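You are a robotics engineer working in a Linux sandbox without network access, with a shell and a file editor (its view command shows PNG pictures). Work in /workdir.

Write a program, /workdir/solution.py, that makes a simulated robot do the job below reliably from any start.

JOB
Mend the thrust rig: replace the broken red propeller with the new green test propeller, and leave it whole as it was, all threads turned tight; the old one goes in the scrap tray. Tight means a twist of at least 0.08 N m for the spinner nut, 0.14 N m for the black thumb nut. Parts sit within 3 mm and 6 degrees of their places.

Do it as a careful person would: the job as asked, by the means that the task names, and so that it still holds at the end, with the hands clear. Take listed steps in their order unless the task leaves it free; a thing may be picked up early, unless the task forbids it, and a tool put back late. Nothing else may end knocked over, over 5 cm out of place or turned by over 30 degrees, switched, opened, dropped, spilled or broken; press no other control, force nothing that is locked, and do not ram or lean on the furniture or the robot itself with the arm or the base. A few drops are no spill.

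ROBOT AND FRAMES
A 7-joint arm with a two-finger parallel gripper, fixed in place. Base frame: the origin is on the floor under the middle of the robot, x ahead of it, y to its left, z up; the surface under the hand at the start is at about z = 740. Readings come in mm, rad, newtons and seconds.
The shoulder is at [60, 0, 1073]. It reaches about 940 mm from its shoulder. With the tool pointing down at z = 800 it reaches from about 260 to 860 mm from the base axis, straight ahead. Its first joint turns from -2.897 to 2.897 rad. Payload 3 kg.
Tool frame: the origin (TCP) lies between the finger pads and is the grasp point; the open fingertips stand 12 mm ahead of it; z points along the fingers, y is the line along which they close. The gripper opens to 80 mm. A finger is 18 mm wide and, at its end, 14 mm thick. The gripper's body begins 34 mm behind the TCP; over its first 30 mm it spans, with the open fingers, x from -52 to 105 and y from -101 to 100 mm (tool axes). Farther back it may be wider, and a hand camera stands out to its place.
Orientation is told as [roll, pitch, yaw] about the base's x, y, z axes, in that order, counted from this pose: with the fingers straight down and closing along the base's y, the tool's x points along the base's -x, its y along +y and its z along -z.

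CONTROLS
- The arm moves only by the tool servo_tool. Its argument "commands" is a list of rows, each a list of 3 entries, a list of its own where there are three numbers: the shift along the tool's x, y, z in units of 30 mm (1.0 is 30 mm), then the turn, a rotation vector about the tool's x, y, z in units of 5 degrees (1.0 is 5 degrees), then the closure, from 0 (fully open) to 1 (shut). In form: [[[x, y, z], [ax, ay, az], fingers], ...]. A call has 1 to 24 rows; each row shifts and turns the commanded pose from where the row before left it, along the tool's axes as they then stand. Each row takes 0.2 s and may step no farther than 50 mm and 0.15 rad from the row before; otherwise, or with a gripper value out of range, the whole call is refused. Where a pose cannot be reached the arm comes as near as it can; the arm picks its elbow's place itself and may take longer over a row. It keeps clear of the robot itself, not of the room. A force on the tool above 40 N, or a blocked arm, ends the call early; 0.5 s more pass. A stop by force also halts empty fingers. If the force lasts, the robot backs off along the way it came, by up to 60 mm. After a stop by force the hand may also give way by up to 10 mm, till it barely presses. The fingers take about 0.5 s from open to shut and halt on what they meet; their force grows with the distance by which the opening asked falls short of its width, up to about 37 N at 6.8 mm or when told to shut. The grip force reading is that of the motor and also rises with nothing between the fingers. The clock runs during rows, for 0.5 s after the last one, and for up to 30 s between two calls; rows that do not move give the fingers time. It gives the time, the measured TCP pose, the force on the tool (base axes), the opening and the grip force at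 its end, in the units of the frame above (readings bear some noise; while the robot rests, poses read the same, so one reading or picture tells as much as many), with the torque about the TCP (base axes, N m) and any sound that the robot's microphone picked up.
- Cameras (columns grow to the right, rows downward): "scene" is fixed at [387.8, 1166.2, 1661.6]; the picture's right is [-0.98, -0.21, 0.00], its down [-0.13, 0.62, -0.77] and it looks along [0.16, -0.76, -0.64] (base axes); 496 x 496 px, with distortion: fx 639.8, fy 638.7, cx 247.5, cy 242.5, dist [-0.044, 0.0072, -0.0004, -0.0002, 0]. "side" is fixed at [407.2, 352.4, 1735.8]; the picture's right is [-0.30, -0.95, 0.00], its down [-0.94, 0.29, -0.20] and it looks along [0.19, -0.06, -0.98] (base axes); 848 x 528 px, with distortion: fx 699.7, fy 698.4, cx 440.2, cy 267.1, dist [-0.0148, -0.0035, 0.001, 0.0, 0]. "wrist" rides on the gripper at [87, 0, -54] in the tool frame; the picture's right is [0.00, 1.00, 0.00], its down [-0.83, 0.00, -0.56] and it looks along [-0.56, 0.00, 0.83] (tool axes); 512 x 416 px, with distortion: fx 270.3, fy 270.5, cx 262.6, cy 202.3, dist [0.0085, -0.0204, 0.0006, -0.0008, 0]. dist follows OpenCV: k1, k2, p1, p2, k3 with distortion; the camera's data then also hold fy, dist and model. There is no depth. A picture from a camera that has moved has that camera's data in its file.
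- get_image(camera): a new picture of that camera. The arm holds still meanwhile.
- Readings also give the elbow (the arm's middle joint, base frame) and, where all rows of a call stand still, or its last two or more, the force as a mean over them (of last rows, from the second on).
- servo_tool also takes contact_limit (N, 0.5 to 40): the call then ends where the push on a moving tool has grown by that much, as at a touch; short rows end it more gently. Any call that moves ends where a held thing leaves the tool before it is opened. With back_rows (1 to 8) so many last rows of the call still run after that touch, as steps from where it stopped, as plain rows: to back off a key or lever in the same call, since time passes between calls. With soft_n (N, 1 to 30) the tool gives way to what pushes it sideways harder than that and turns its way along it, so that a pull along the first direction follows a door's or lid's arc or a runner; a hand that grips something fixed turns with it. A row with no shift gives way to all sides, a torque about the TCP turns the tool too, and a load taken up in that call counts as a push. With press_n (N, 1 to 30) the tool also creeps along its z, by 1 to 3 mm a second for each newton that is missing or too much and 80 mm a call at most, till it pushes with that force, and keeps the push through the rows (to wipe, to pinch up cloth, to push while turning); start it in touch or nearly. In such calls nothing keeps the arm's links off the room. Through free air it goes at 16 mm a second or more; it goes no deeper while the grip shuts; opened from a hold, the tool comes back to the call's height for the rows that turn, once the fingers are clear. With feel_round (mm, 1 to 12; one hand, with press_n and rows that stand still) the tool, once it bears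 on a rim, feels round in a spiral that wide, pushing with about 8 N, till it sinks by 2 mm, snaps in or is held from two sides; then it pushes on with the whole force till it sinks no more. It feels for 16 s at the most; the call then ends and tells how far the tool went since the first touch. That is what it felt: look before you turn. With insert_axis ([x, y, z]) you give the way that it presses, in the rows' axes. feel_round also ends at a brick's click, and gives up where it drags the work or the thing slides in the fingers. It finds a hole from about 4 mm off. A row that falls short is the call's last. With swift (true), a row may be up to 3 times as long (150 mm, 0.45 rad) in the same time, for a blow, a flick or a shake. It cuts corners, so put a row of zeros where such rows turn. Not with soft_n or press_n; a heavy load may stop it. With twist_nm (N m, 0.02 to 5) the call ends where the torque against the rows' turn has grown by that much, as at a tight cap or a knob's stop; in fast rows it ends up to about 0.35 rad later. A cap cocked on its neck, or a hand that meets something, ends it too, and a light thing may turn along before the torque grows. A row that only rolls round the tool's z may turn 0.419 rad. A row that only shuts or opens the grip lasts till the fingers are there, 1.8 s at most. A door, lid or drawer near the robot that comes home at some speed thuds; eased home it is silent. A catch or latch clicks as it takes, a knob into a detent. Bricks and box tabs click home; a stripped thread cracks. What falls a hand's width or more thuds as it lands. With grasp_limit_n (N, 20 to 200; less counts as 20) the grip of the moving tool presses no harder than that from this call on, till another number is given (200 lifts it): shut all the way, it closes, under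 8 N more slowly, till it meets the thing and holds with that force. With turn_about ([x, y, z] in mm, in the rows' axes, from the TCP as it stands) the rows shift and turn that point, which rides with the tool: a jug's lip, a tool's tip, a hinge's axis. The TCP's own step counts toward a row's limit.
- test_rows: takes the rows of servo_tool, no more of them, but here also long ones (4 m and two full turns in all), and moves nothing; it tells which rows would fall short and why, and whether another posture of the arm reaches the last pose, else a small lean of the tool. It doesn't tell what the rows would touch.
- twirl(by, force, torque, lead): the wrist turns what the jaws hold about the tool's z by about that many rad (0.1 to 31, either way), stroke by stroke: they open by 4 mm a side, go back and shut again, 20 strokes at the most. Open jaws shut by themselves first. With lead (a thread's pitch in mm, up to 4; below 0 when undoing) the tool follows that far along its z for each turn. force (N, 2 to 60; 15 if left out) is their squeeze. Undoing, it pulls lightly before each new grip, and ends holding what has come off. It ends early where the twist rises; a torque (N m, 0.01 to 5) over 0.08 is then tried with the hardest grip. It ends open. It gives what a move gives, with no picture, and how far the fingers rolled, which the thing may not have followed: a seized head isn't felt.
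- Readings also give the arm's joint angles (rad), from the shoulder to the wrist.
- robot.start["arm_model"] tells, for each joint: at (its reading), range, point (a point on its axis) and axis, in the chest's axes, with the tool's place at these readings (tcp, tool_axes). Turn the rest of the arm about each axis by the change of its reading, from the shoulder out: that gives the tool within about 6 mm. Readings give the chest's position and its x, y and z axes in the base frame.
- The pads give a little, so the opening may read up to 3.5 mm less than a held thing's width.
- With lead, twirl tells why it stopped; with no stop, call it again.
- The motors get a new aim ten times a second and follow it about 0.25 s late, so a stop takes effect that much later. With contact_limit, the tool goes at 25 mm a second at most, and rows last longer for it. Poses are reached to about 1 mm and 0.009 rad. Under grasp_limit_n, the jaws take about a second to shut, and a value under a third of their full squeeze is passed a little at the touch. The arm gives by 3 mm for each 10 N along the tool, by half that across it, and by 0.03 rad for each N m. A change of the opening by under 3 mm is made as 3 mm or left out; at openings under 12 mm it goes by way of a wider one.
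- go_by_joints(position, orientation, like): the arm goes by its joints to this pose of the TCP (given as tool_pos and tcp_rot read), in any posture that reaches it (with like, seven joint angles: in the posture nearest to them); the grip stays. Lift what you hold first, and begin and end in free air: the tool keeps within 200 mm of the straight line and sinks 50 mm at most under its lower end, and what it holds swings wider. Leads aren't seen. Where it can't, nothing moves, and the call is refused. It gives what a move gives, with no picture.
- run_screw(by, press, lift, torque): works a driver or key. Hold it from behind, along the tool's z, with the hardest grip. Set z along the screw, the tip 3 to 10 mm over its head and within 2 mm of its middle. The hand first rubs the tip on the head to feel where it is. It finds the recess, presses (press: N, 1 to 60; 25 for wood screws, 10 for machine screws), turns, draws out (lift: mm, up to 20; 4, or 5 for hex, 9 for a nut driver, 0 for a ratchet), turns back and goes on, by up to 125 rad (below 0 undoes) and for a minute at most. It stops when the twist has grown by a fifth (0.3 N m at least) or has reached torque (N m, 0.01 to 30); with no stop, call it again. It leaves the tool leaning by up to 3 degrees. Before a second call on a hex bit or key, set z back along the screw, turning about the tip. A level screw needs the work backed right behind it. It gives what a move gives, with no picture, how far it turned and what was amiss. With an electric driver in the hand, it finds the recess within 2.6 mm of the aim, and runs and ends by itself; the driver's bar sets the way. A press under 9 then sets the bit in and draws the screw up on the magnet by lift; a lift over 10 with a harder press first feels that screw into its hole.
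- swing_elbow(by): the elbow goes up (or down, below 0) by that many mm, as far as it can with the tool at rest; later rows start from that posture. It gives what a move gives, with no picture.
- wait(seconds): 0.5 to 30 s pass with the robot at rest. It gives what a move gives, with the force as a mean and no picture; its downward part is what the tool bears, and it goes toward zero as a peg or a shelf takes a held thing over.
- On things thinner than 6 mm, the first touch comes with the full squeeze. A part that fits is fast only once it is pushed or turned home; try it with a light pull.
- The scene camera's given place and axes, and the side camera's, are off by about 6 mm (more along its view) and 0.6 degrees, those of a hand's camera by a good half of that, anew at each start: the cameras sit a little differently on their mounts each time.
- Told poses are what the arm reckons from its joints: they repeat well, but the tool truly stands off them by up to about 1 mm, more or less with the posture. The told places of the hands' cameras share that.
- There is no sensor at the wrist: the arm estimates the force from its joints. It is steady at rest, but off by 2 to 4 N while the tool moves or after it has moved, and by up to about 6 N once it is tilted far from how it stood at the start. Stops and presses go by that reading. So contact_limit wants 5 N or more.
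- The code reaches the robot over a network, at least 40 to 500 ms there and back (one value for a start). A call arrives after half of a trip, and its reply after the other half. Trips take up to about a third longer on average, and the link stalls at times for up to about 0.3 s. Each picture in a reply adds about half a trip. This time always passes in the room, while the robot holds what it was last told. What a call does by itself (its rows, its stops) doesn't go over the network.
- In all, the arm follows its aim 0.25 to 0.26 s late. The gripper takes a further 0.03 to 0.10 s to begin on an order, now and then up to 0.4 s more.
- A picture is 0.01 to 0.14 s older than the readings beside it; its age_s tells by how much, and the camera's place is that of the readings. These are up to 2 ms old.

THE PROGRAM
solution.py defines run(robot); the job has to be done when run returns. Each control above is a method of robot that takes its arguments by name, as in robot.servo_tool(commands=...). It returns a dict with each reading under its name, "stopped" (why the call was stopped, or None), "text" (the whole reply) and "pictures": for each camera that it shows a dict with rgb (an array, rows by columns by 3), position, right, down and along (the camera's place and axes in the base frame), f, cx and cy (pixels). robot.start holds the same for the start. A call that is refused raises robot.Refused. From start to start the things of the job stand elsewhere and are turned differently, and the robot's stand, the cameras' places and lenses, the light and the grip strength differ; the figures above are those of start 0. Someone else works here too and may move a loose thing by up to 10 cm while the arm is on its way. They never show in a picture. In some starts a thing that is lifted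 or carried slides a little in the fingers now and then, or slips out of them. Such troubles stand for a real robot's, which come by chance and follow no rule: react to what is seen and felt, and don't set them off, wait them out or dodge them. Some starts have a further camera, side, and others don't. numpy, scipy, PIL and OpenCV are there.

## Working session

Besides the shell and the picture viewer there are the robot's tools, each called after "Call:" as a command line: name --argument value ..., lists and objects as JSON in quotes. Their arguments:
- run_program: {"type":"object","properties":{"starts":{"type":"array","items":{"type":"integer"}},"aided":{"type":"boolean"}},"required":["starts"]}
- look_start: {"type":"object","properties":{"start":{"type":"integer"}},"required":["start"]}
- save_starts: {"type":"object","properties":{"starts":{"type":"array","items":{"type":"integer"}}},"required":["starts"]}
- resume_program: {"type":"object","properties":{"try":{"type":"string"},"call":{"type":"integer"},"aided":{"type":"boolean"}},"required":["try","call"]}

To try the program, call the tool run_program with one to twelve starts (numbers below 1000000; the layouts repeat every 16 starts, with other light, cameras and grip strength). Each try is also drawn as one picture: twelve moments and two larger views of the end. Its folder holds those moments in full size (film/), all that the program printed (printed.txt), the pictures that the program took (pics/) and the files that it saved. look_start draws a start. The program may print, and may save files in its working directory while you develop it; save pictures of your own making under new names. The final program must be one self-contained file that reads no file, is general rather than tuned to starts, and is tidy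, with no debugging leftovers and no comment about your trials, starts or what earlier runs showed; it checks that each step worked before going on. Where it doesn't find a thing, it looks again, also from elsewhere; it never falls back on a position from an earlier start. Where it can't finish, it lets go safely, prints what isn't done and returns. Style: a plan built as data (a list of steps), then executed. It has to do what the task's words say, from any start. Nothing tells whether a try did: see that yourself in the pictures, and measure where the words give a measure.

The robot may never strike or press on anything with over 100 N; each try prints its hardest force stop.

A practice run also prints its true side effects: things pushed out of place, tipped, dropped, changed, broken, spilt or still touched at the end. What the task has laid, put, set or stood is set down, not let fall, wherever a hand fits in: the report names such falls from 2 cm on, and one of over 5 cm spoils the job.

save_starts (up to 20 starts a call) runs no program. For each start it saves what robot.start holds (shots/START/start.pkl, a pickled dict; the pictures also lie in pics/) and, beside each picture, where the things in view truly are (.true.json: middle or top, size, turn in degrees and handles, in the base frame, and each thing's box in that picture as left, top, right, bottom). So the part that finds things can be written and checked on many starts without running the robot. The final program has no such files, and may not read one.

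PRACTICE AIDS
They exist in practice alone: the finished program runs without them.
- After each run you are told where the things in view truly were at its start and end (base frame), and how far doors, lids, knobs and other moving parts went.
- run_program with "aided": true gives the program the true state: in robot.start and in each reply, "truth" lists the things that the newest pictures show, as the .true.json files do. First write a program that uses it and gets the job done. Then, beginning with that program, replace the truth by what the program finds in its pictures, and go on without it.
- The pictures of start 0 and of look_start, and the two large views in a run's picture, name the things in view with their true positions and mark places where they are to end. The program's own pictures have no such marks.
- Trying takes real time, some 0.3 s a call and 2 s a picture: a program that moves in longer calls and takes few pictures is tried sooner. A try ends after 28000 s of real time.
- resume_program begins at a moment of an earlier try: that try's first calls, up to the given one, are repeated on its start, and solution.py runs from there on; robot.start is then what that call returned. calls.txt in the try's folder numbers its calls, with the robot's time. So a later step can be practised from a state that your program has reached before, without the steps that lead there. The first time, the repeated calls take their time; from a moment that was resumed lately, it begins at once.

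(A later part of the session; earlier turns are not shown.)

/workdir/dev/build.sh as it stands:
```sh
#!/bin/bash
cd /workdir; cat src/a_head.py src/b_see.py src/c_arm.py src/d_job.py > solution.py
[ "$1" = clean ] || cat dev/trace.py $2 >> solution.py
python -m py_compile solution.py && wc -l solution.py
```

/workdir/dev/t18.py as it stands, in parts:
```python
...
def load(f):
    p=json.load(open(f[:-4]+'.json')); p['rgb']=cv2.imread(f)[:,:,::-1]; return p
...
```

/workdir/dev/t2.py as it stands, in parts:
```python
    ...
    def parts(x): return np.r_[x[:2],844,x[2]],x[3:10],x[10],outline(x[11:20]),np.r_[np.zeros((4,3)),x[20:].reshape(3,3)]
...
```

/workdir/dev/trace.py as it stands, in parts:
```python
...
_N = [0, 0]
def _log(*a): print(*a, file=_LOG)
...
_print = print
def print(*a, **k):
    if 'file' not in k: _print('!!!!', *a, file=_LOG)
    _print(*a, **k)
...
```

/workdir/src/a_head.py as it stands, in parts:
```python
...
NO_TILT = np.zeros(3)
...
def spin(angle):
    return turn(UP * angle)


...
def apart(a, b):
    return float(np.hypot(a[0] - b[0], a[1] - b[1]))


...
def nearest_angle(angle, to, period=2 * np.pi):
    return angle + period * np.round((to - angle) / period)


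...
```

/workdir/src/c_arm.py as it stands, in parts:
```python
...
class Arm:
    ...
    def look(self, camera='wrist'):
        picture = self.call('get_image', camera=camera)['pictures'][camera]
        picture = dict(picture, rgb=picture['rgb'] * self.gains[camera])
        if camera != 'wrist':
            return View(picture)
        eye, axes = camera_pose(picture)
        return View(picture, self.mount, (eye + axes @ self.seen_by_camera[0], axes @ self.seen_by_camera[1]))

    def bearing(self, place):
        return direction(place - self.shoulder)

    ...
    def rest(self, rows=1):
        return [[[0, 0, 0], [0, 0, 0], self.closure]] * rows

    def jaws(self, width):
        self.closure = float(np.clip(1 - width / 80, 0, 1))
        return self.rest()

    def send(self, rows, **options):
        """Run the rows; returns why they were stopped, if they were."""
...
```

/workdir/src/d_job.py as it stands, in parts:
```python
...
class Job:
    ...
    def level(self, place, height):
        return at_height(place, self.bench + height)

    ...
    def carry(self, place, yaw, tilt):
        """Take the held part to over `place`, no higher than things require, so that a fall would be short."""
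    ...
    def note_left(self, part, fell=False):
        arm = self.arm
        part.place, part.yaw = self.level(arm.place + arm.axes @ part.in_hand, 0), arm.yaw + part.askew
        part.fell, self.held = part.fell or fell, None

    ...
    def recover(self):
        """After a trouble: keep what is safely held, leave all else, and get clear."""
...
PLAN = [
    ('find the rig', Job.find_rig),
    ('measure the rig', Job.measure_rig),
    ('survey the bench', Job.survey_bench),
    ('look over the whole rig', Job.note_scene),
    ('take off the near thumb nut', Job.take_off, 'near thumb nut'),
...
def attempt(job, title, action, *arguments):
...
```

Call:
run_program --starts '[421,431,432,433,434,435,436,437,438,439,440,441]' --aided true

```text
start 421: the program ran to its end; ended at 1322 s after 702 calls; force stops 0; side effects: none; picture: runs/052_start421/film.png
truly, at the start (base frame, mm): green test propeller middle [650.0, 120.0, 762.0], turned -92.0 degrees; propeller guard middle [725.0, 412.0, 850.0], turned -90.0 degrees; spinner nut middle [725.0, 412.0, 826.0], turned -90.0 degrees; black thumb nut middle [725.0, 330.0, 850.0], turned -90.0 degrees; black thumb nut middle [725.0, 494.0, 850.0], turned -90.0 degrees; broken red propeller middle [734.0, 418.0, 811.0], turned -145.0 degrees; scrap tray top [790.0, 90.0, 744.0], turned -90.0 degrees; propeller peg middle [650.0, 120.0, 753.0], turned -92.0 degrees
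truly, at the end (base frame, mm): green test propeller middle [725.0, 413.0, 811.0], turned -145.0 degrees; propeller guard middle [725.0, 412.0, 850.0], turned -90.0 degrees; spinner nut middle [725.0, 412.0, 826.0], turned 7.0 degrees; black thumb nut middle [725.0, 330.0, 850.0], turned 144.0 degrees; black thumb nut middle [725.0, 494.0, 850.0], turned -160.0 degrees; broken red propeller middle [777.0, 80.0, 748.0], turned 78.0 degrees; scrap tray top [790.0, 90.0, 744.0], turned -90.0 degrees; propeller peg middle [650.0, 120.0, 753.0], turned -92.0 degrees
The rig is mended.

start 431: the program ran to its end; ended at 1478 s after 764 calls; force stops 0; side effects: none; picture: runs/052_start431/film.png
truly, at the start (base frame, mm): green test propeller middle [500.0, 397.0, 762.0], turned -36.0 degrees; propeller guard middle [363.0, 663.0, 850.0], turned -45.0 degrees; spinner nut middle [363.0, 663.0, 826.0], turned -45.0 degrees; black thumb nut middle [421.0, 605.0, 850.0], turned -45.0 degrees; black thumb nut middle [305.0, 721.0, 850.0], turned -45.0 degrees; broken red propeller middle [365.0, 674.0, 811.0], turned -100.0 degrees; scrap tray top [636.0, 481.0, 744.0], turned -45.0 degrees; propeller peg middle [500.0, 397.0, 753.0], turned -36.0 degrees
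truly, at the end (base frame, mm): green test propeller middle [362.0, 663.0, 811.0], turned -99.0 degrees; propeller guard middle [363.0, 662.0, 850.0], turned -45.0 degrees; spinner nut middle [363.0, 663.0, 826.0], turned 35.0 degrees; black thumb nut middle [421.0, 605.0, 850.0], turned -170.0 degrees; black thumb nut middle [305.0, 721.0, 850.0], turned -135.0 degrees; broken red propeller middle [639.0, 465.0, 748.0], turned 136.0 degrees; scrap tray top [636.0, 481.0, 744.0], turned -45.0 degrees; propeller peg middle [500.0, 397.0, 753.0], turned -36.0 degrees
put the red propeller in the scrap tray: stopped in row 9: the held thing left the tool; the commanded pose is now the measured one
The rig is mended.

start 432: the program ran to its end; ended at 1394 s after 690 calls; force stops 0; side effects: none; picture: runs/052_start432/film.png
truly, at the start (base frame, mm): green test propeller middle [540.0, 96.0, 762.0], turned -78.0 degrees; propeller guard middle [625.0, 412.0, 850.0], turned -90.0 degrees; spinner nut middle [625.0, 412.0, 826.0], turned -90.0 degrees; black thumb nut middle [625.0, 330.0, 850.0], turned -90.0 degrees; black thumb nut middle [625.0, 494.0, 850.0], turned -90.0 degrees; broken red propeller middle [634.0, 418.0, 811.0], turned -145.0 degrees; scrap tray top [686.0, 221.0, 744.0], turned 92.0 degrees; propeller peg middle [540.0, 96.0, 753.0], turned -78.0 degrees
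truly, at the end (base frame, mm): green test propeller middle [625.0, 412.0, 811.0], turned -144.0 degrees; propeller guard middle [625.0, 412.0, 850.0], turned -90.0 degrees; spinner nut middle [625.0, 412.0, 826.0], turned 3.0 degrees; black thumb nut middle [625.0, 330.0, 850.0], turned 151.0 degrees; black thumb nut middle [625.0, 494.0, 850.0], turned -155.0 degrees; broken red propeller middle [675.0, 233.0, 748.0], turned -89.0 degrees; scrap tray top [686.0, 221.0, 744.0], turned 92.0 degrees; propeller peg middle [540.0, 96.0, 753.0], turned -78.0 degrees; scrap tray middle [686.0, 221.0, 755.0], turned 92.0 degrees
take off the far thumb nut: stopped in row 5: the held thing left the tool; the commanded pose is now the measured one
The rig is mended.

start 433: the program ran to its end; ended at 1213 s after 668 calls; force stops 0; side effects: none; picture: runs/052_start433/film.png
truly, at the start (base frame, mm): green test propeller middle [681.0, 66.0, 762.0], turned -111.0 degrees; propeller guard middle [675.0, 412.0, 850.0], turned -90.0 degrees; spinner nut middle [675.0, 412.0, 826.0], turned -90.0 degrees; black thumb nut middle [675.0, 330.0, 850.0], turned -90.0 degrees; black thumb nut middle [675.0, 494.0, 850.0], turned -90.0 degrees; broken red propeller middle [684.0, 418.0, 811.0], turned -145.0 degrees; scrap tray top [579.0, 241.0, 744.0], turned -177.0 degrees; scrap tray middle [579.0, 241.0, 755.0], turned -177.0 degrees; propeller peg middle [681.0, 66.0, 753.0], turned -111.0 degrees
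truly, at the end (base frame, mm): green test propeller middle [675.0, 411.0, 811.0], turned -144.0 degrees; propeller guard middle [676.0, 411.0, 850.0], turned -90.0 degrees; spinner nut middle [675.0, 412.0, 826.0], turned -24.0 degrees; black thumb nut middle [675.0, 330.0, 850.0], turned 170.0 degrees; black thumb nut middle [675.0, 494.0, 850.0], turned -156.0 degrees; broken red propeller middle [571.0, 233.0, 748.0], turned 0.0 degrees; scrap tray top [579.0, 241.0, 744.0], turned -177.0 degrees; scrap tray middle [579.0, 241.0, 755.0], turned -177.0 degrees; propeller peg middle [681.0, 66.0, 753.0], turned -111.0 degrees
The rig is mended.

start 434: the program ran to its end; ended at 1207 s after 674 calls; force stops 0; side effects: none; picture: runs/052_start434/film.png
truly, at the start (base frame, mm): green test propeller middle [630.0, 231.0, 762.0], turned -81.0 degrees; propeller guard middle [725.0, 412.0, 850.0], turned -90.0 degrees; spinner nut middle [725.0, 412.0, 826.0], turned -90.0 degrees; black thumb nut middle [725.0, 330.0, 850.0], turned -90.0 degrees; black thumb nut middle [725.0, 494.0, 850.0], turned -90.0 degrees; broken red propeller middle [734.0, 418.0, 811.0], turned -145.0 degrees; scrap tray top [790.0, 90.0, 744.0], turned -90.0 degrees
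truly, at the end (base frame, mm): green test propeller middle [725.0, 412.0, 811.0], turned -144.0 degrees; propeller guard middle [725.0, 412.0, 850.0], turned -90.0 degrees; spinner nut middle [725.0, 412.0, 826.0], turned -34.0 degrees; black thumb nut middle [725.0, 330.0, 850.0], turned 165.0 degrees; black thumb nut middle [725.0, 494.0, 850.0], turned -54.0 degrees; broken red propeller middle [783.0, 99.0, 748.0], turned -92.0 degrees; scrap tray top [790.0, 90.0, 744.0], turned -90.0 degrees; propeller peg middle [630.0, 231.0, 753.0], turned -81.0 degrees
put the guard on its posts: stopped in row 9: the held thing left the tool; the commanded pose is now the measured one
The rig is mended.

start 435: the program ran to its end; ended at 1332 s after 720 calls; force stops 0; side effects: none; picture: runs/052_start435/film.png
truly, at the start (base frame, mm): green test propeller middle [508.0, 259.0, 762.0], turned -116.0 degrees; propeller guard middle [675.0, 462.0, 850.0], turned -90.0 degrees; spinner nut middle [675.0, 462.0, 826.0], turned -90.0 degrees; black thumb nut middle [675.0, 380.0, 850.0], turned -90.0 degrees; black thumb nut middle [675.0, 544.0, 850.0], turned -90.0 degrees; broken red propeller middle [684.0, 468.0, 811.0], turned -145.0 degrees; scrap tray top [740.0, 140.0, 744.0], turned -90.0 degrees; propeller peg middle [508.0, 259.0, 753.0], turned -116.0 degrees
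truly, at the end (base frame, mm): green test propeller middle [675.0, 462.0, 811.0], turned -144.0 degrees; propeller guard middle [676.0, 461.0, 850.0], turned -90.0 degrees; spinner nut middle [675.0, 462.0, 826.0], turned -42.0 degrees; black thumb nut middle [675.0, 380.0, 850.0], turned 178.0 degrees; black thumb nut middle [675.0, 544.0, 850.0], turned -56.0 degrees; broken red propeller middle [736.0, 151.0, 748.0], turned -101.0 degrees; scrap tray top [740.0, 140.0, 744.0], turned -90.0 degrees; propeller peg middle [508.0, 259.0, 753.0], turned -116.0 degrees; scrap tray middle [740.0, 140.0, 755.0], turned -90.0 degrees
screw the spinner nut on tight: stopped in row 16: the held thing left the tool; the commanded pose is now the measured one
screw the far thumb nut on tight: the jaws did not get the far thumb nut
The rig is mended.

start 436: the program ran to its end; ended at 1224 s after 684 calls; force stops 0; side effects: none; picture: runs/052_start436/film.png
truly, at the start (base frame, mm): green test propeller middle [528.0, 253.0, 762.0], turned -72.0 degrees; propeller guard middle [675.0, 462.0, 850.0], turned -90.0 degrees; spinner nut middle [675.0, 462.0, 826.0], turned -90.0 degrees; black thumb nut middle [675.0, 380.0, 850.0], turned -90.0 degrees; black thumb nut middle [675.0, 544.0, 850.0], turned -90.0 degrees; broken red propeller middle [684.0, 468.0, 811.0], turned -145.0 degrees; scrap tray top [740.0, 140.0, 744.0], turned -90.0 degrees; propeller peg middle [528.0, 253.0, 753.0], turned -72.0 degrees
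truly, at the end (base frame, mm): green test propeller middle [675.0, 462.0, 811.0], turned -144.0 degrees; propeller guard middle [676.0, 462.0, 850.0], turned -90.0 degrees; spinner nut middle [675.0, 462.0, 826.0], turned -10.0 degrees; black thumb nut middle [675.0, 380.0, 850.0], turned 173.0 degrees; black thumb nut middle [675.0, 544.0, 850.0], turned -59.0 degrees; broken red propeller middle [731.0, 133.0, 748.0], turned 87.0 degrees; scrap tray top [740.0, 140.0, 744.0], turned -90.0 degrees; propeller peg middle [528.0, 253.0, 753.0], turned -72.0 degrees; scrap tray middle [740.0, 140.0, 755.0], turned -90.0 degrees
The rig is mended.

start 437: the program ran to its end; ended at 1534 s after 690 calls; force stops 0; side effects: none; picture: runs/052_start437/film.png
truly, at the start (base frame, mm): green test propeller middle [650.0, 120.0, 762.0], turned -92.0 degrees; propeller guard middle [725.0, 412.0, 850.0], turned -90.0 degrees; spinner nut middle [725.0, 412.0, 826.0], turned -90.0 degrees; black thumb nut middle [725.0, 330.0, 850.0], turned -90.0 degrees; black thumb nut middle [725.0, 494.0, 850.0], turned -90.0 degrees; broken red propeller middle [734.0, 418.0, 811.0], turned -145.0 degrees; scrap tray top [790.0, 90.0, 744.0], turned -90.0 degrees
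truly, at the end (base frame, mm): green test propeller middle [725.0, 411.0, 811.0], turned -144.0 degrees; propeller guard middle [726.0, 413.0, 850.0], turned -90.0 degrees; spinner nut middle [725.0, 412.0, 826.0], turned -13.0 degrees; black thumb nut middle [725.0, 330.0, 850.0], turned -127.0 degrees; black thumb nut middle [725.0, 494.0, 850.0], turned -121.0 degrees; broken red propeller middle [785.0, 101.0, 748.0], turned -105.0 degrees; scrap tray top [790.0, 90.0, 744.0], turned -90.0 degrees; propeller peg middle [651.0, 121.0, 753.0], turned -92.0 degrees
take off the near thumb nut: stopped in row 12: the held thing left the tool; the commanded pose is now the measured one
The rig is mended.

start 438: the program ran to its end; ended at 1221 s after 659 calls; force stops 0; side effects: none; picture: runs/052_start438/film.png
truly, at the start (base frame, mm): green test propeller middle [660.0, 73.0, 762.0], turned -91.0 degrees; propeller guard middle [725.0, 412.0, 850.0], turned -90.0 degrees; spinner nut middle [725.0, 412.0, 826.0], turned -90.0 degrees; black thumb nut middle [725.0, 330.0, 850.0], turned -90.0 degrees; black thumb nut middle [725.0, 494.0, 850.0], turned -90.0 degrees; broken red propeller middle [734.0, 418.0, 811.0], turned -145.0 degrees; scrap tray top [790.0, 90.0, 744.0], turned -90.0 degrees
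truly, at the end (base frame, mm): green test propeller middle [725.0, 412.0, 811.0], turned -144.0 degrees; propeller guard middle [725.0, 412.0, 850.0], turned -90.0 degrees; spinner nut middle [725.0, 412.0, 826.0], turned -2.0 degrees; black thumb nut middle [725.0, 330.0, 850.0], turned -140.0 degrees; black thumb nut middle [725.0, 494.0, 850.0], turned -38.0 degrees; broken red propeller middle [778.0, 81.0, 748.0], turned 81.0 degrees; scrap tray top [790.0, 90.0, 744.0], turned -90.0 degrees; propeller peg middle [660.0, 73.0, 753.0], turned -91.0 degrees
The rig is mended.

start 439: the program ran to its end; ended at 1300 s after 646 calls; force stops 0; side effects: none; picture: runs/052_start439/film.png
truly, at the start (base frame, mm): green test propeller middle [595.0, 191.0, 762.0], turned -122.0 degrees; propeller guard middle [675.0, 462.0, 850.0], turned -90.0 degrees; spinner nut middle [675.0, 462.0, 826.0], turned -90.0 degrees; black thumb nut middle [675.0, 380.0, 850.0], turned -90.0 degrees; black thumb nut middle [675.0, 544.0, 850.0], turned -90.0 degrees; broken red propeller middle [684.0, 468.0, 811.0], turned -145.0 degrees; scrap tray top [729.0, 216.0, 744.0], turned -102.0 degrees
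truly, at the end (base frame, mm): green test propeller middle [675.0, 462.0, 811.0], turned -144.0 degrees; propeller guard middle [675.0, 462.0, 850.0], turned -90.0 degrees; spinner nut middle [675.0, 462.0, 826.0], turned 15.0 degrees; black thumb nut middle [675.0, 380.0, 850.0], turned 144.0 degrees; black thumb nut middle [675.0, 544.0, 850.0], turned -53.0 degrees; broken red propeller middle [721.0, 229.0, 748.0], turned -101.0 degrees; scrap tray top [729.0, 216.0, 744.0], turned -102.0 degrees; propeller peg middle [595.0, 191.0, 753.0], turned -122.0 degrees; scrap tray middle [729.0, 216.0, 755.0], turned -102.0 degrees
The rig is mended.

start 440: the program ran to its end; ended at 1239 s after 687 calls; force stops 0; side effects: none; picture: runs/052_start440/film.png
truly, at the start (base frame, mm): green test propeller middle [593.0, 330.0, 762.0], turned -79.0 degrees; propeller guard middle [433.0, 592.0, 850.0], turned -45.0 degrees; spinner nut middle [433.0, 592.0, 826.0], turned -45.0 degrees; black thumb nut middle [491.0, 534.0, 850.0], turned -45.0 degrees; black thumb nut middle [375.0, 650.0, 850.0], turned -45.0 degrees; broken red propeller middle [435.0, 603.0, 811.0], turned -100.0 degrees; scrap tray top [707.0, 410.0, 744.0], turned -45.0 degrees
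truly, at the end (base frame, mm): green test propeller middle [434.0, 592.0, 811.0], turned -100.0 degrees; propeller guard middle [434.0, 592.0, 850.0], turned -45.0 degrees; spinner nut middle [433.0, 592.0, 826.0], turned 47.0 degrees; black thumb nut middle [491.0, 534.0, 850.0], turned 171.0 degrees; black thumb nut middle [375.0, 650.0, 850.0], turned -155.0 degrees; broken red propeller middle [711.0, 395.0, 748.0], turned 136.0 degrees; scrap tray top [707.0, 410.0, 744.0], turned -45.0 degrees; propeller peg middle [593.0, 330.0, 753.0], turned -79.0 degrees; timer battery middle [219.0, 700.0, 751.0], turned -37.0 degrees
The rig is mended.

start 441: the program ran to its end; ended at 1224 s after 675 calls; force stops 0; side effects: none; picture: runs/052_start441/film.png
truly, at the start (base frame, mm): green test propeller middle [499.0, 103.0, 762.0], turned -96.0 degrees; propeller guard middle [625.0, 362.0, 850.0], turned -90.0 degrees; spinner nut middle [625.0, 362.0, 826.0], turned -90.0 degrees; black thumb nut middle [625.0, 280.0, 850.0], turned -90.0 degrees; black thumb nut middle [625.0, 444.0, 850.0], turned -90.0 degrees; broken red propeller middle [634.0, 368.0, 811.0], turned -145.0 degrees; scrap tray top [690.0, 40.0, 744.0], turned -90.0 degrees; propeller peg middle [499.0, 103.0, 753.0], turned -96.0 degrees
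truly, at the end (base frame, mm): green test propeller middle [626.0, 362.0, 811.0], turned -144.0 degrees; propeller guard middle [624.0, 362.0, 850.0], turned -90.0 degrees; spinner nut middle [625.0, 362.0, 826.0], turned 11.0 degrees; black thumb nut middle [625.0, 280.0, 850.0], turned 157.0 degrees; black thumb nut middle [625.0, 444.0, 850.0], turned -177.0 degrees; broken red propeller middle [681.0, 52.0, 748.0], turned -92.0 degrees; scrap tray top [690.0, 40.0, 744.0], turned -90.0 degrees; propeller peg middle [499.0, 103.0, 753.0], turned -96.0 degrees; scrap tray middle [690.0, 40.0, 755.0], turned -90.0 degrees
take off the guard: stopped in row 20: the held thing left the tool; the commanded pose is now the measured one
The rig is mended.
```

```bash
cd /workdir; grep -n "held thing left" runs/051_start421/log.txt | head; n=$(grep -n "held thing left" runs/051_start421/log.txt | head -1 | cut -d: -f1); sed -n "$((n-3)),$((n+45))p" runs/051_start421/log.txt | cut -c1-230
```

```text
354: 274  540.2 carry<lower_onto<scrap  [671.2 260.8 827.1] y-0.71 [-0.   0.2] F [ 0.5  1.1 -0.2] Tz 0.00 op 0.0 g 35.9 q0.6,0.7,-0.2,0.2 stopped in row 11: the held thing left the tool; the commanded pose is now the measured one
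355:!!!! put the red propeller in the scrap tray: stopped in row 11: the held thing left the tool; the commanded pose is now the measured one
 272  531.6 v047 look<pick_propeller<hold wrist [('broken re', [734, 419, 831], -145, 0)]
            = roomiest (([780.49,  88.82, 758.  ]), (-1.53588974175501), ([-0.,  0.,  0.]))
 273  537.5 carry<lower_onto<scrap  [611.5 352.7 803.7] y-0.26 [-0.1  0.2] F [ 0.   0.3 -0.8] Tz 0.04 op 13.8 g 46.5 q0.7,0.7,-0.1,0.1 
 274  540.2 carry<lower_onto<scrap  [671.2 260.8 827.1] y-0.71 [-0.   0.2] F [ 0.5  1.1 -0.2] Tz 0.00 op 0.0 g 35.9 q0.6,0.7,-0.2,0.2 stopped in row 11: the held thing left the tool; the commanded pose is now the measured one
!!!! put the red propeller in the scrap tray: stopped in row 11: the held thing left the tool; the commanded pose is now the measured one
 275  540.2 v048 look wrist [('black thu', [577, 256, 746], -179, 0), ('broken re', [665, 268, 744], 124, 0)]
 276  541.7 recover  [671.1 260.8 827. ] y-0.71 [-0.1  0.1] F [ 0.9  1.  -0.3] Tz -0.01 op 30.0 g 0.0 q0.6,0.7,-0.2,0.2 
 277  545.6 recover conta=20 [670.9 260.5 905.6] y-0.71 [-0.1  0.1] F [ 0.9  1.8 -0.8] Tz 0.00 op 30.0 g 0.2 q0.6,0.6,-0.3,0.2 
 278  548.5 travel<look_at<confirm  [763.7  85.8 930.3] y0.12 [0.1 0.2] F [ 1.2  1.4 -0.5] Tz 0.13 op 30.0 g 0.1 q0.2,0.6,-0.1,0.1 
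 279  548.5 v049 look<look_at<confirm wrist [('scrap tra', [790, 90, 755], -90, 0)]
            = find_tray Sighting(place=([790.45,  89.  , 762.5 ]), yaw=1.53588974175501, score=0.8975903987884521, length=0.0, width=0.0)
 280  551.8 travel<look_at<confirm  [645.7 250.2 930.2] y0.40 [ 0.  -0.2] F [ 0.7 -0.4 -1. ] Tz 0.16 op 30.0 g 0.1 q0.4,0.4,-0.0,0.0 
 281  551.8 v050 look<look_at<confirm wrist [('black thu', [577, 256, 746], -179, 0), ('broken re', [665, 268, 744], 124, 0)]
            = find_propeller Sighting(place=([664.84, 264.33, 745.5 ]), yaw=2.175771160661947, score=(0.9560463590640718), length=(104.30348985650235), width=(18.711591299406102))
 282  553.2 overviews<find_fallen<seek  [645.8 250.  930.1] y0.40 [ 0.  -0.2] F [ 0.6 -0.3 -1.1] Tz 0.15 op 80.1 g 0.1 q0.4,0.4,-0.0,0.0 
 283  555.5 travel<overviews<find_fallen  [634.4 411.2 915.8] y0.00 [ 0. -0.] F [-0.6  0.5 -1.1] Tz 0.08 op 80.1 g 0.1 q0.7,0.6,-0.1,0.1 
 284  555.5 v051 look<overviews<find_fallen wrist 
            = find_propeller Sighting(place=([661.14, 270.47, 750.5 ]), yaw=2.181377402870547, score=(0.9402852049910874), length=(102.42110480257925), width=(15.767480709536185))
 285  557.2 feel_top<lay_flat<pick_propeller  [634.8 410.5 915.3] y0.00 [ 0. -0.] F [-0.7  0.1 -1.2] Tz 0.03 op 0.0 g 36.5 q0.7,0.6,-0.1,0.1 
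 286  559.2 travel<feel_top<lay_flat  [664.7 264.1 905.7] y0.41 [ 0.2 -0. ] F [ 0.2 -0.1 -0.6] Tz -0.02 op 0.0 g 36.1 q0.4,0.5,-0.0,0.0 
 287  564.7 creep<travel<feel_top conta=12 [664.6 264.3 785. ] y0.41 [0.2 0.1] F [ 0.1  0.3 -2.3] Tz 0.20 op 0.0 g 36.0 q0.4,0.7,-0.0,0.0 
 288  566.0 creep<travel<feel_top conta=12 [664.6 264.3 775.9] y0.41 [0.2 0.1] F [ 0.7  1.5 -0.6] Tz 0.19 op 0.0 g 36.8 q0.4,0.8,-0.0,0.0 
 289  571.0 touch<feel_top<lay_flat conta=5 [665.2 264.5 761. ] y0.41 [ 0.3 -0.1] F [0.4 0.8 3.6] Tz 0.22 op 0.0 g 36.6 q0.4,0.8,-0.0,0.0 
 290  572.1 touch<feel_top<lay_flat  [665.2 264.5 760.9] y0.41 [ 0.4 -0.1] F [-0.3  0.1  5.7] Tz 0.24 op 0.0 g 36.5 q0.4,0.8,-0.0,0.0 
 291  573.0 touch<feel_top<lay_flat  [665.2 264.5 760.9] y0.41 [0.3 0. ] F [0.5 0.7 3.8] Tz 0.22 op 0.0 g 36.5 q0.4,0.8,-0.0,0.0 
            = touch 760.9
 292  575.6 rise<feel_top<lay_flat  [664.4 264.3 905.1] y0.41 [ 0.3 -0. ] F [ 1.1 -0.3 -1. ] Tz 0.01 op 0.0 g 36.0 q0.4,0.5,-0.0,0.0 
            = feel_top 748.9
!!!! put the red propeller in the scrap tray: there is no room for the hand at the red propeller
 293  575.6 v052 look wrist [('black thu', [577, 256, 746], -179, 0), ('broken re', [664, 268, 744], 124, 0)]
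 294  577.2 recover  [664.4 264.3 904.9] y0.41 [0.2 0.1] F [ 1.1 -0.2 -1. ] Tz 0.01 op 30.0 g 0.1 q0.4,0.5,-0.0,0.0 
 295  578.0 recover conta=20 [664.4 264.2 905. ] y0.41 [0.2 0.1] F [ 1.  -0.2 -0.9] Tz 0.02 op 30.0 g 0.0 q0.4,0.5,-0.0,0.0 
 296  580.5 travel<look_at<confirm  [763.9  85.9 931.2] y0.12 [-0.4 -0.2] F [ 1.1 -0.4 -0.6] Tz 0.04 op 30.0 g 0.1 q0.2,0.6,-0.2,0.1 
 297  580.5 v053 look<look_at<confirm wrist [('scrap tra', [790, 90, 755], -90, 0)]
            = find_tray Sighting(place=([790.45,  89.  , 762.5 ]), yaw=1.53588974175501, score=0.8975903987884521, length=0.0, width=0.0)
 298  583.7 travel<look_at<confirm  [639.  253.9 931.3] y0.41 [-0.1  0.2] F [ 1.2  0.4 -1.1] Tz 0.02 op 30.0 g 0.1 q0.5,0.4,-0.0,0.0 
 299  583.7 v054 look<look_at<confirm wrist [('black thu', [577, 256, 746], -179, 0), ('broken re', [664, 268, 744], 124, 0)]
            = find_propeller Sighting(place=([664.5 , 263.91, 745.5 ]), yaw=2.177233313016559, score=(0.9606213082476482), length=(103.95374727323265), width=(18.75113828135182))
 300  585.4 overviews<find_fallen<seek  [639.2 253.6 931.3] y0.41 [-0.1  0.2] F [ 1.2  0.5 -1.1] Tz 0.03 op 80.1 g 0.1 q0.5,0.4,-0.0,0.0 
 301  587.7 travel<overviews<find_fallen  [633.6 411.  916.3] y0.01 [ 0.2 -0.1] F [ 0.9  1.5 -1. ] Tz -0.02 op 80.1 g 0.1 q0.7,0.6,-0.0,0.0 
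 302  587.7 v055 look<overviews<find_fallen wrist 
            = find_propeller Sighting(place=([660.73, 270.39, 750.5 ]), yaw=2.1806220928174245, score=(0.9434715140767014), length=(102.82578327556777), width=(15.776299591832199))
 303  589.4 feel_top<lay_flat<pick_propeller  [633.7 410.8 916.3] y0.01 [ 0.2 -0.1] F [ 0.9  1.5 -1. ] Tz -0.02 op 0.0 g 36.3 q0.7,0.6,-0.0,0.0 
 304  591.6 travel<feel_top<lay_flat  [664.7 264.  905.4] y0.41 [ 0.  -0.1] F [ 0.6  1.2 -0.8] Tz 0.12 op 0.0 g 36.5 q0.4,0.5,-0.0,0.0 
 305  597.1 creep<travel<feel_top conta=12 [664.4 263.9 785.2] y0.41 [-0.1 -0. ] F [ 0.7  0.5 -0.1] Tz 0.23 op 0.0 g 36.3 q0.4,0.7,-0.0,0.0 
 306  598.4 creep<travel<feel_top conta=12 [664.4 264.  775.2] y0.41 [-0.1 -0.2] F [ 0.8  1.6 -0.3] Tz 0.29 op 0.0 g 36.2 q0.4,0.8,-0.0,0.0 
 307  603.5 touch<feel_top<lay_flat conta=5 [664.9 264.  761. ] y0.41 [ 0. -0.] F [0.1 0.9 0.5] Tz 0.16 op 0.0 g 36.3 q0.4,0.8,-0.0,0.0 stopped in row 22: the force on the tool changed by as much as was asked; the commanded pose n
 308  604.6 touch<feel_top<lay_flat  [665.2 264.2 761. ] y0.41 [ 0.  -0.1] F [-0.8  0.7  4. ] Tz 0.17 op 0.0 g 36.3 q0.4,0.8,-0.0,0.0 
 309  605.4 touch<feel_top<lay_flat  [664.6 263.8 761. ] y0.41 [ 0.  -0.1] F [0.4 1.5 2.8] Tz 0.16 op 0.0 g 36.5 q0.4,0.8,-0.0,0.0 
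```

```bash
cd /workdir && cat > dev/x15.py <<'EOF'

# experiment: the red propeller is let fall near a post, each time followed by the normal recovery
def _true(job):
    job.arm.look()
    T = _pk.load(open('v%03d.pkl' % _N[1], 'rb'))['truth'] or []
    return [((spin(-job.away) @ (np.array(t['centre']) - job.level(job.rig.place, 0))).round().astype(int).tolist(), round(t['yaw'] - np.degrees(job.away)), t.get('tilt')) for t in T if 'red' in t['name'] and 'centre' in t and t['centre'][2] < 835]
def _cycles(job):
    arm, part = job.arm, job.parts['red propeller']; rng = _S['rng']
    for n in range(4):
        attempt(job, 'take', Job.hold, part)
        for _ in range(200):
            rel = np.array([rng.uniform(-115, -45), rng.choice([-1, -1, 1]) * rng.uniform(95, 165), 0]) if n else np.array([-60., -146, 0])
            at = job.level(job.rig.place + spin(job.away) @ rel, 0)
            others = [apart(at, o.place) - o.reach for o in job.parts.values() if o is not part and not o.on_rig] + [apart(at, job.tray.place) - 90]
            if min(others) > 30 or (not n and min(others) > 10): break
        else:
            continue
        yaw = nearest_angle(job.away + (np.radians(124) if not n else rng.uniform(0, np.pi)), arm.bearing(at) + 0.8, np.pi)
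        try:
            job.carry(at, yaw, NO_TILT)
        except Trouble as t: print('carry', t); job.recover(); continue
        arm.send(arm.jaws(arm.opening + 5) + arm.rest(2)); arm.send(arm.jaws(0) + arm.rest(2))
        rel = (spin(-job.away) @ (arm.place - job.level(job.rig.place, 0))).round()
        job.note_left(part, fell=True); lay = _true(job); job.recover()
        t0 = arm.now['t']; _log('DROPAT', n, rel, lay); _print('DROP', n, rel, lay)
        attempt(job, "recover %d" % n, Job.hold, part)
        _print('  ok %d s' % (arm.now['t'] - t0))
_S = {}
_run7 = run
def run(robot):
    pic = robot.start['pictures']['scene']
    _S['rng'] = np.random.default_rng(int(abs(np.sum(pic['position']) * 1000 + pic['f'] * 77)) % 1000003 + 5)
    PLAN[10:] = [('drops', _cycles), PLAN[10]]
    _run7(robot)
EOF
dev/build.sh dev dev/x15.py
```

```text
1957 solution.py
```

Call:
run_program --starts '[421,431,432,433,435,439,440,441]' --aided true

```text
start 421: the program ran to its end; ended at 1203 s after 644 calls; force stops 0; side effects: none; picture: runs/053_start421/film.png
truly, at the start (base frame, mm): green test propeller middle [650.0, 120.0, 762.0], turned -92.0 degrees; propeller guard middle [725.0, 412.0, 850.0], turned -90.0 degrees; spinner nut middle [725.0, 412.0, 826.0], turned -90.0 degrees; black thumb nut middle [725.0, 330.0, 850.0], turned -90.0 degrees; black thumb nut middle [725.0, 494.0, 850.0], turned -90.0 degrees; broken red propeller middle [734.0, 418.0, 811.0], turned -145.0 degrees; scrap tray top [790.0, 90.0, 744.0], turned -90.0 degrees; propeller peg middle [650.0, 120.0, 753.0], turned -92.0 degrees
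truly, at the end (base frame, mm): green test propeller middle [650.0, 120.0, 762.0], turned -92.0 degrees; propeller guard middle [484.0, 588.0, 751.0], turned -94.0 degrees; spinner nut middle [457.0, 410.0, 750.0], turned -57.0 degrees; black thumb nut middle [574.0, 256.0, 746.0], turned -180.0 degrees; black thumb nut middle [505.0, 316.0, 746.0], turned -76.0 degrees; broken red propeller middle [779.0, 80.0, 748.0], turned 87.0 degrees; scrap tray top [790.0, 90.0, 744.0], turned -90.0 degrees; scrap tray middle [790.0, 90.0, 755.0], turned -90.0 degrees; propeller peg middle [650.0, 120.0, 753.0], turned -92.0 degrees; thrust rig leaflet middle [993.0, 226.0, 873.0], turned -81.0 degrees
DROP 0 [ -60. -146.   86.] [([-54, -178, 3], 67, 0)]
  ok 174 s
DROP 1 [ -78. -160.   64.] [([-89, -164, 3], 24, 0)]
recover 1: the fingers felt nothing where they should
  ok 68 s
DROP 2 [-50. 104. 138.] [([-45, 94, 11], 114, 0)]
  ok 256 s
DROP 3 [ -78. -129.   63.] [([-93, -129, 3], 27, 3)]
  ok 88 s
The rig is mended.

start 431: the program ran to its end; ended at 1121 s after 581 calls; force stops 0; side effects: none; picture: runs/053_start431/film.png
truly, at the start (base frame, mm): green test propeller middle [500.0, 397.0, 762.0], turned -36.0 degrees; propeller guard middle [363.0, 663.0, 850.0], turned -45.0 degrees; spinner nut middle [363.0, 663.0, 826.0], turned -45.0 degrees; black thumb nut middle [421.0, 605.0, 850.0], turned -45.0 degrees; black thumb nut middle [305.0, 721.0, 850.0], turned -45.0 degrees; broken red propeller middle [365.0, 674.0, 811.0], turned -100.0 degrees; scrap tray top [636.0, 481.0, 744.0], turned -45.0 degrees; propeller peg middle [500.0, 397.0, 753.0], turned -36.0 degrees
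truly, at the end (base frame, mm): green test propeller middle [500.0, 397.0, 762.0], turned -36.0 degrees; propeller guard middle [90.0, 633.0, 751.0], turned -45.0 degrees; spinner nut middle [152.0, 492.0, 750.0], turned -4.0 degrees; black thumb nut middle [292.0, 416.0, 746.0], turned -133.0 degrees; black thumb nut middle [236.0, 442.0, 746.0], turned -134.0 degrees; broken red propeller middle [634.0, 463.0, 748.0], turned 124.0 degrees; scrap tray top [636.0, 481.0, 744.0], turned -45.0 degrees; scrap tray middle [636.0, 481.0, 755.0], turned -45.0 degrees; propeller peg middle [500.0, 397.0, 753.0], turned -36.0 degrees; thrust rig leaflet middle [588.0, 803.0, 873.0], turned -52.0 degrees
take off the far thumb nut: stopped in row 24: the held thing left the tool; the commanded pose is now the measured one
DROP 0 [ -59. -146.   87.] [([-66, -135, 3], -56, 0)]
  ok 114 s
DROP 1 [ -82. -122.   63.] [([-40, -116, 3], -172, 0)]
  ok 137 s
DROP 2 [ -46. -126.  139.] [([-88, -137, 3], -84, 0)]
  ok 105 s
DROP 3 [-74. -98. 138.] [([-64, -98, 12], -180, 0)]
  ok 89 s
The rig is mended.

start 432: the program ran to its end; ended at 1187 s after 595 calls; force stops 0; side effects: none; picture: runs/053_start432/film.png
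truly, at the start (base frame, mm): green test propeller middle [540.0, 96.0, 762.0], turned -78.0 degrees; propeller guard middle [625.0, 412.0, 850.0], turned -90.0 degrees; spinner nut middle [625.0, 412.0, 826.0], turned -90.0 degrees; black thumb nut middle [625.0, 330.0, 850.0], turned -90.0 degrees; black thumb nut middle [625.0, 494.0, 850.0], turned -90.0 degrees; broken red propeller middle [634.0, 418.0, 811.0], turned -145.0 degrees; scrap tray top [686.0, 221.0, 744.0], turned 92.0 degrees; propeller peg middle [540.0, 96.0, 753.0], turned -78.0 degrees
truly, at the end (base frame, mm): green test propeller middle [540.0, 96.0, 762.0], turned -78.0 degrees; propeller guard middle [413.0, 240.0, 751.0], turned -90.0 degrees; spinner nut middle [358.0, 399.0, 750.0], turned -50.0 degrees; black thumb nut middle [469.0, 558.0, 746.0], turned -175.0 degrees; black thumb nut middle [397.0, 499.0, 746.0], turned -180.0 degrees; broken red propeller middle [673.0, 232.0, 748.0], turned -90.0 degrees; scrap tray top [686.0, 221.0, 744.0], turned 92.0 degrees; scrap tray middle [686.0, 221.0, 755.0], turned 92.0 degrees; propeller peg middle [540.0, 96.0, 753.0], turned -78.0 degrees; thrust rig leaflet middle [899.0, 290.0, 873.0], turned -97.0 degrees
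DROP 0 [ -59. -146.   87.] [([-67, -136, 2], -57, 0)]
recover 0: stopped in row 16: the held thing left the tool; the commanded pose is now the measured one
  ok 109 s
DROP 1 [ -47. -122.  138.] [([-65, -133, 3], 148, 180)]
  ok 115 s
DROP 2 [-93. 137.  63.] [([-94, 125, 2], 38, 0)]
  ok 107 s
DROP 3 [-61. 131.  63.] [([-100, 130, 2], -168, 0)]
  ok 103 s
put the red propeller in the scrap tray: stopped in row 11: the held thing left the tool; the commanded pose is now the measured one
The rig is mended.

start 433: the program ran to its end; ended at 2056 s after 1037 calls; force stops 2, the hardest at 40 N; side effects: none; picture: runs/053_start433/film.png
truly, at the start (base frame, mm): green test propeller middle [681.0, 66.0, 762.0], turned -111.0 degrees; propeller guard middle [675.0, 412.0, 850.0], turned -90.0 degrees; spinner nut middle [675.0, 412.0, 826.0], turned -90.0 degrees; black thumb nut middle [675.0, 330.0, 850.0], turned -90.0 degrees; black thumb nut middle [675.0, 494.0, 850.0], turned -90.0 degrees; broken red propeller middle [684.0, 418.0, 811.0], turned -145.0 degrees; scrap tray top [579.0, 241.0, 744.0], turned -177.0 degrees; scrap tray middle [579.0, 241.0, 755.0], turned -177.0 degrees; propeller peg middle [681.0, 66.0, 753.0], turned -111.0 degrees
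truly, at the end (base frame, mm): green test propeller middle [681.0, 66.0, 762.0], turned -111.0 degrees; propeller guard middle [462.0, 583.0, 751.0], turned -89.0 degrees; spinner nut middle [431.0, 237.0, 750.0], turned -55.0 degrees; black thumb nut middle [445.0, 328.0, 746.0], turned -179.0 degrees; black thumb nut middle [411.0, 431.0, 746.0], turned 179.0 degrees; broken red propeller middle [550.0, 52.0, 747.0], turned 164.0 degrees; scrap tray top [579.0, 241.0, 744.0], turned -177.0 degrees; propeller peg middle [681.0, 66.0, 753.0], turned -111.0 degrees; scrap tray middle [579.0, 241.0, 755.0], turned -177.0 degrees
DROP 1 [-76. 161.  63.] [([-86, 166, 4], -22, 0)]
  ok 98 s
DROP 2 [-72. 150.  73.] [([-76, 138, 7], -174, 90)]
recover 2: the red propeller does not lie flat
recover 2: the red propeller does not lie flat
recover 2: the red propeller does not lie flat
recover 2: the red propeller does not lie flat
recover 2: the red propeller does not lie flat
recover 2: the red propeller does not lie flat
recover 2: the red propeller does not lie flat
recover 2: the red propeller does not lie flat
Stopped at "drops": GiveUp('8 tries failed').
Not done: drops; put the red propeller in the scrap tray.

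start 435: the program ran to its end; ended at 2101 s after 1067 calls; force stops 4, the hardest at 40 N; side effects: none; picture: runs/053_start435/film.png
truly, at the start (base frame, mm): green test propeller middle [508.0, 259.0, 762.0], turned -116.0 degrees; propeller guard middle [675.0, 462.0, 850.0], turned -90.0 degrees; spinner nut middle [675.0, 462.0, 826.0], turned -90.0 degrees; black thumb nut middle [675.0, 380.0, 850.0], turned -90.0 degrees; black thumb nut middle [675.0, 544.0, 850.0], turned -90.0 degrees; broken red propeller middle [684.0, 468.0, 811.0], turned -145.0 degrees; scrap tray top [740.0, 140.0, 744.0], turned -90.0 degrees; propeller peg middle [508.0, 259.0, 753.0], turned -116.0 degrees
truly, at the end (base frame, mm): green test propeller middle [508.0, 259.0, 762.0], turned -116.0 degrees; propeller guard middle [440.0, 623.0, 751.0], turned -90.0 degrees; spinner nut middle [608.0, 176.0, 750.0], turned -59.0 degrees; black thumb nut middle [447.0, 375.0, 746.0], turned -178.0 degrees; black thumb nut middle [406.0, 462.0, 746.0], turned -71.0 degrees; broken red propeller middle [455.0, 109.0, 747.0], turned 176.0 degrees; scrap tray top [740.0, 140.0, 744.0], turned -90.0 degrees; propeller peg middle [508.0, 259.0, 753.0], turned -116.0 degrees; scrap tray middle [740.0, 140.0, 755.0], turned -90.0 degrees
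DROP 0 [ -60. -146.   87.] [([-65, -136, 4], -57, 0)]
  ok 111 s
DROP 1 [-92. -96.  64.] [([-68, -131, 7], 178, 90)]
recover 1: the red propeller does not lie flat
recover 1: the red propeller does not lie flat
recover 1: the red propeller does not lie flat
recover 1: the red propeller does not lie flat
recover 1: the red propeller does not lie flat
recover 1: the red propeller does not lie flat
recover 1: the red propeller does not lie flat
recover 1: the red propeller does not lie flat
Stopped at "drops": GiveUp('8 tries failed').
Not done: drops; put the red propeller in the scrap tray.

start 439: the program ran to its end; ended at 1035 s after 509 calls; force stops 0; side effects: none; picture: runs/053_start439/film.png
truly, at the start (base frame, mm): green test propeller middle [595.0, 191.0, 762.0], turned -122.0 degrees; propeller guard middle [675.0, 462.0, 850.0], turned -90.0 degrees; spinner nut middle [675.0, 462.0, 826.0], turned -90.0 degrees; black thumb nut middle [675.0, 380.0, 850.0], turned -90.0 degrees; black thumb nut middle [675.0, 544.0, 850.0], turned -90.0 degrees; broken red propeller middle [684.0, 468.0, 811.0], turned -145.0 degrees; scrap tray top [729.0, 216.0, 744.0], turned -102.0 degrees
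truly, at the end (base frame, mm): green test propeller middle [595.0, 191.0, 762.0], turned -122.0 degrees; propeller guard middle [436.0, 622.0, 751.0], turned -90.0 degrees; spinner nut middle [407.0, 463.0, 750.0], turned -45.0 degrees; black thumb nut middle [527.0, 305.0, 746.0], turned -178.0 degrees; black thumb nut middle [455.0, 367.0, 746.0], turned -54.0 degrees; broken red propeller middle [723.0, 229.0, 748.0], turned -100.0 degrees; scrap tray top [729.0, 216.0, 744.0], turned -102.0 degrees; scrap tray middle [729.0, 216.0, 755.0], turned -102.0 degrees; propeller peg middle [595.0, 191.0, 753.0], turned -122.0 degrees; thrust rig leaflet middle [960.0, 309.0, 873.0], turned -94.0 degrees
DROP 0 [ -60. -146.   87.] [([-66, -137, 3], -56, 0)]
  ok 121 s
DROP 1 [ -78. -145.   87.] [([-88, -139, 3], -34, 0)]
  ok 107 s
DROP 2 [ -84. -161.   63.] [([-74, -165, 3], 159, 0)]
  ok 102 s
DROP 3 [-114.  140.   61.] [([-123, 148, 3], -44, 0)]
  ok 49 s
The rig is mended.

start 440: the program ran to its end; ended at 1126 s after 602 calls; force stops 0; side effects: none; picture: runs/053_start440/film.png
truly, at the start (base frame, mm): green test propeller middle [593.0, 330.0, 762.0], turned -79.0 degrees; propeller guard middle [433.0, 592.0, 850.0], turned -45.0 degrees; spinner nut middle [433.0, 592.0, 826.0], turned -45.0 degrees; black thumb nut middle [491.0, 534.0, 850.0], turned -45.0 degrees; black thumb nut middle [375.0, 650.0, 850.0], turned -45.0 degrees; broken red propeller middle [435.0, 603.0, 811.0], turned -100.0 degrees; scrap tray top [707.0, 410.0, 744.0], turned -45.0 degrees
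truly, at the end (base frame, mm): green test propeller middle [593.0, 330.0, 762.0], turned -79.0 degrees; propeller guard middle [161.0, 565.0, 751.0], turned -45.0 degrees; spinner nut middle [225.0, 423.0, 750.0], turned -4.0 degrees; black thumb nut middle [398.0, 380.0, 746.0], turned -137.0 degrees; black thumb nut middle [308.0, 372.0, 746.0], turned -137.0 degrees; broken red propeller middle [709.0, 394.0, 748.0], turned 136.0 degrees; scrap tray top [707.0, 410.0, 744.0], turned -45.0 degrees; scrap tray middle [707.0, 410.0, 755.0], turned -45.0 degrees; propeller peg middle [593.0, 330.0, 753.0], turned -79.0 degrees; thrust rig leaflet middle [717.0, 733.0, 873.0], turned -46.0 degrees
DROP 0 [ -59. -145.   87.] [([-66, -136, 3], -56, 0)]
  ok 106 s
DROP 1 [-113. -142.   64.] [([-108, -152, 3], 95, 0)]
  ok 48 s
DROP 2 [-52. 115. 139.] [([-59, 106, 8], 51, 23)]
recover 2: the jaws did not get the red propeller
recover 2: the jaws did not get the red propeller
recover 2: the jaws did not get the red propeller
recover 2: the jaws did not get the red propeller
  ok 283 s
DROP 3 [ -93. -114.   64.] [([-97, -126, 3], 75, 0)]
  ok 97 s
The rig is mended.

start 441: the program ran to its end; ended at 1181 s after 640 calls; force stops 1, the hardest at 40 N; side effects: none; picture: runs/053_start441/film.png
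truly, at the start (base frame, mm): green test propeller middle [499.0, 103.0, 762.0], turned -96.0 degrees; propeller guard middle [625.0, 362.0, 850.0], turned -90.0 degrees; spinner nut middle [625.0, 362.0, 826.0], turned -90.0 degrees; black thumb nut middle [625.0, 280.0, 850.0], turned -90.0 degrees; black thumb nut middle [625.0, 444.0, 850.0], turned -90.0 degrees; broken red propeller middle [634.0, 368.0, 811.0], turned -145.0 degrees; scrap tray top [690.0, 40.0, 744.0], turned -90.0 degrees; propeller peg middle [499.0, 103.0, 753.0], turned -96.0 degrees
truly, at the end (base frame, mm): green test propeller middle [499.0, 103.0, 762.0], turned -96.0 degrees; propeller guard middle [415.0, 535.0, 751.0], turned -90.0 degrees; spinner nut middle [347.0, 385.0, 750.0], turned -47.0 degrees; black thumb nut middle [451.0, 237.0, 746.0], turned -176.0 degrees; black thumb nut middle [377.0, 298.0, 746.0], turned 179.0 degrees; broken red propeller middle [679.0, 51.0, 748.0], turned -89.0 degrees; scrap tray top [690.0, 40.0, 744.0], turned -90.0 degrees; scrap tray middle [690.0, 40.0, 755.0], turned -90.0 degrees; propeller peg middle [499.0, 103.0, 753.0], turned -96.0 degrees; thrust rig leaflet middle [907.0, 287.0, 873.0], turned -95.0 degrees
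DROP 0 [ -61. -145.   86.] [([-66, -135, 4], -57, 0)]
recover 0: stopped in row 4: the held thing left the tool; the commanded pose is now the measured one
recover 0: the jaws did not get the red propeller
  ok 271 s
DROP 1 [ -75. -152.   64.] [([-64, -146, 4], -151, 180)]
recover 1: stopped in row 15: the held thing left the tool; the commanded pose is now the measured one
  ok 118 s
DROP 2 [-106.   97.   63.] [([-112, 119, 5], -51, 179)]
  ok 93 s
DROP 3 [-99.  99.  63.] [([-103, 111, 5], -69, 180)]
  ok 97 s
The rig is mended.
```

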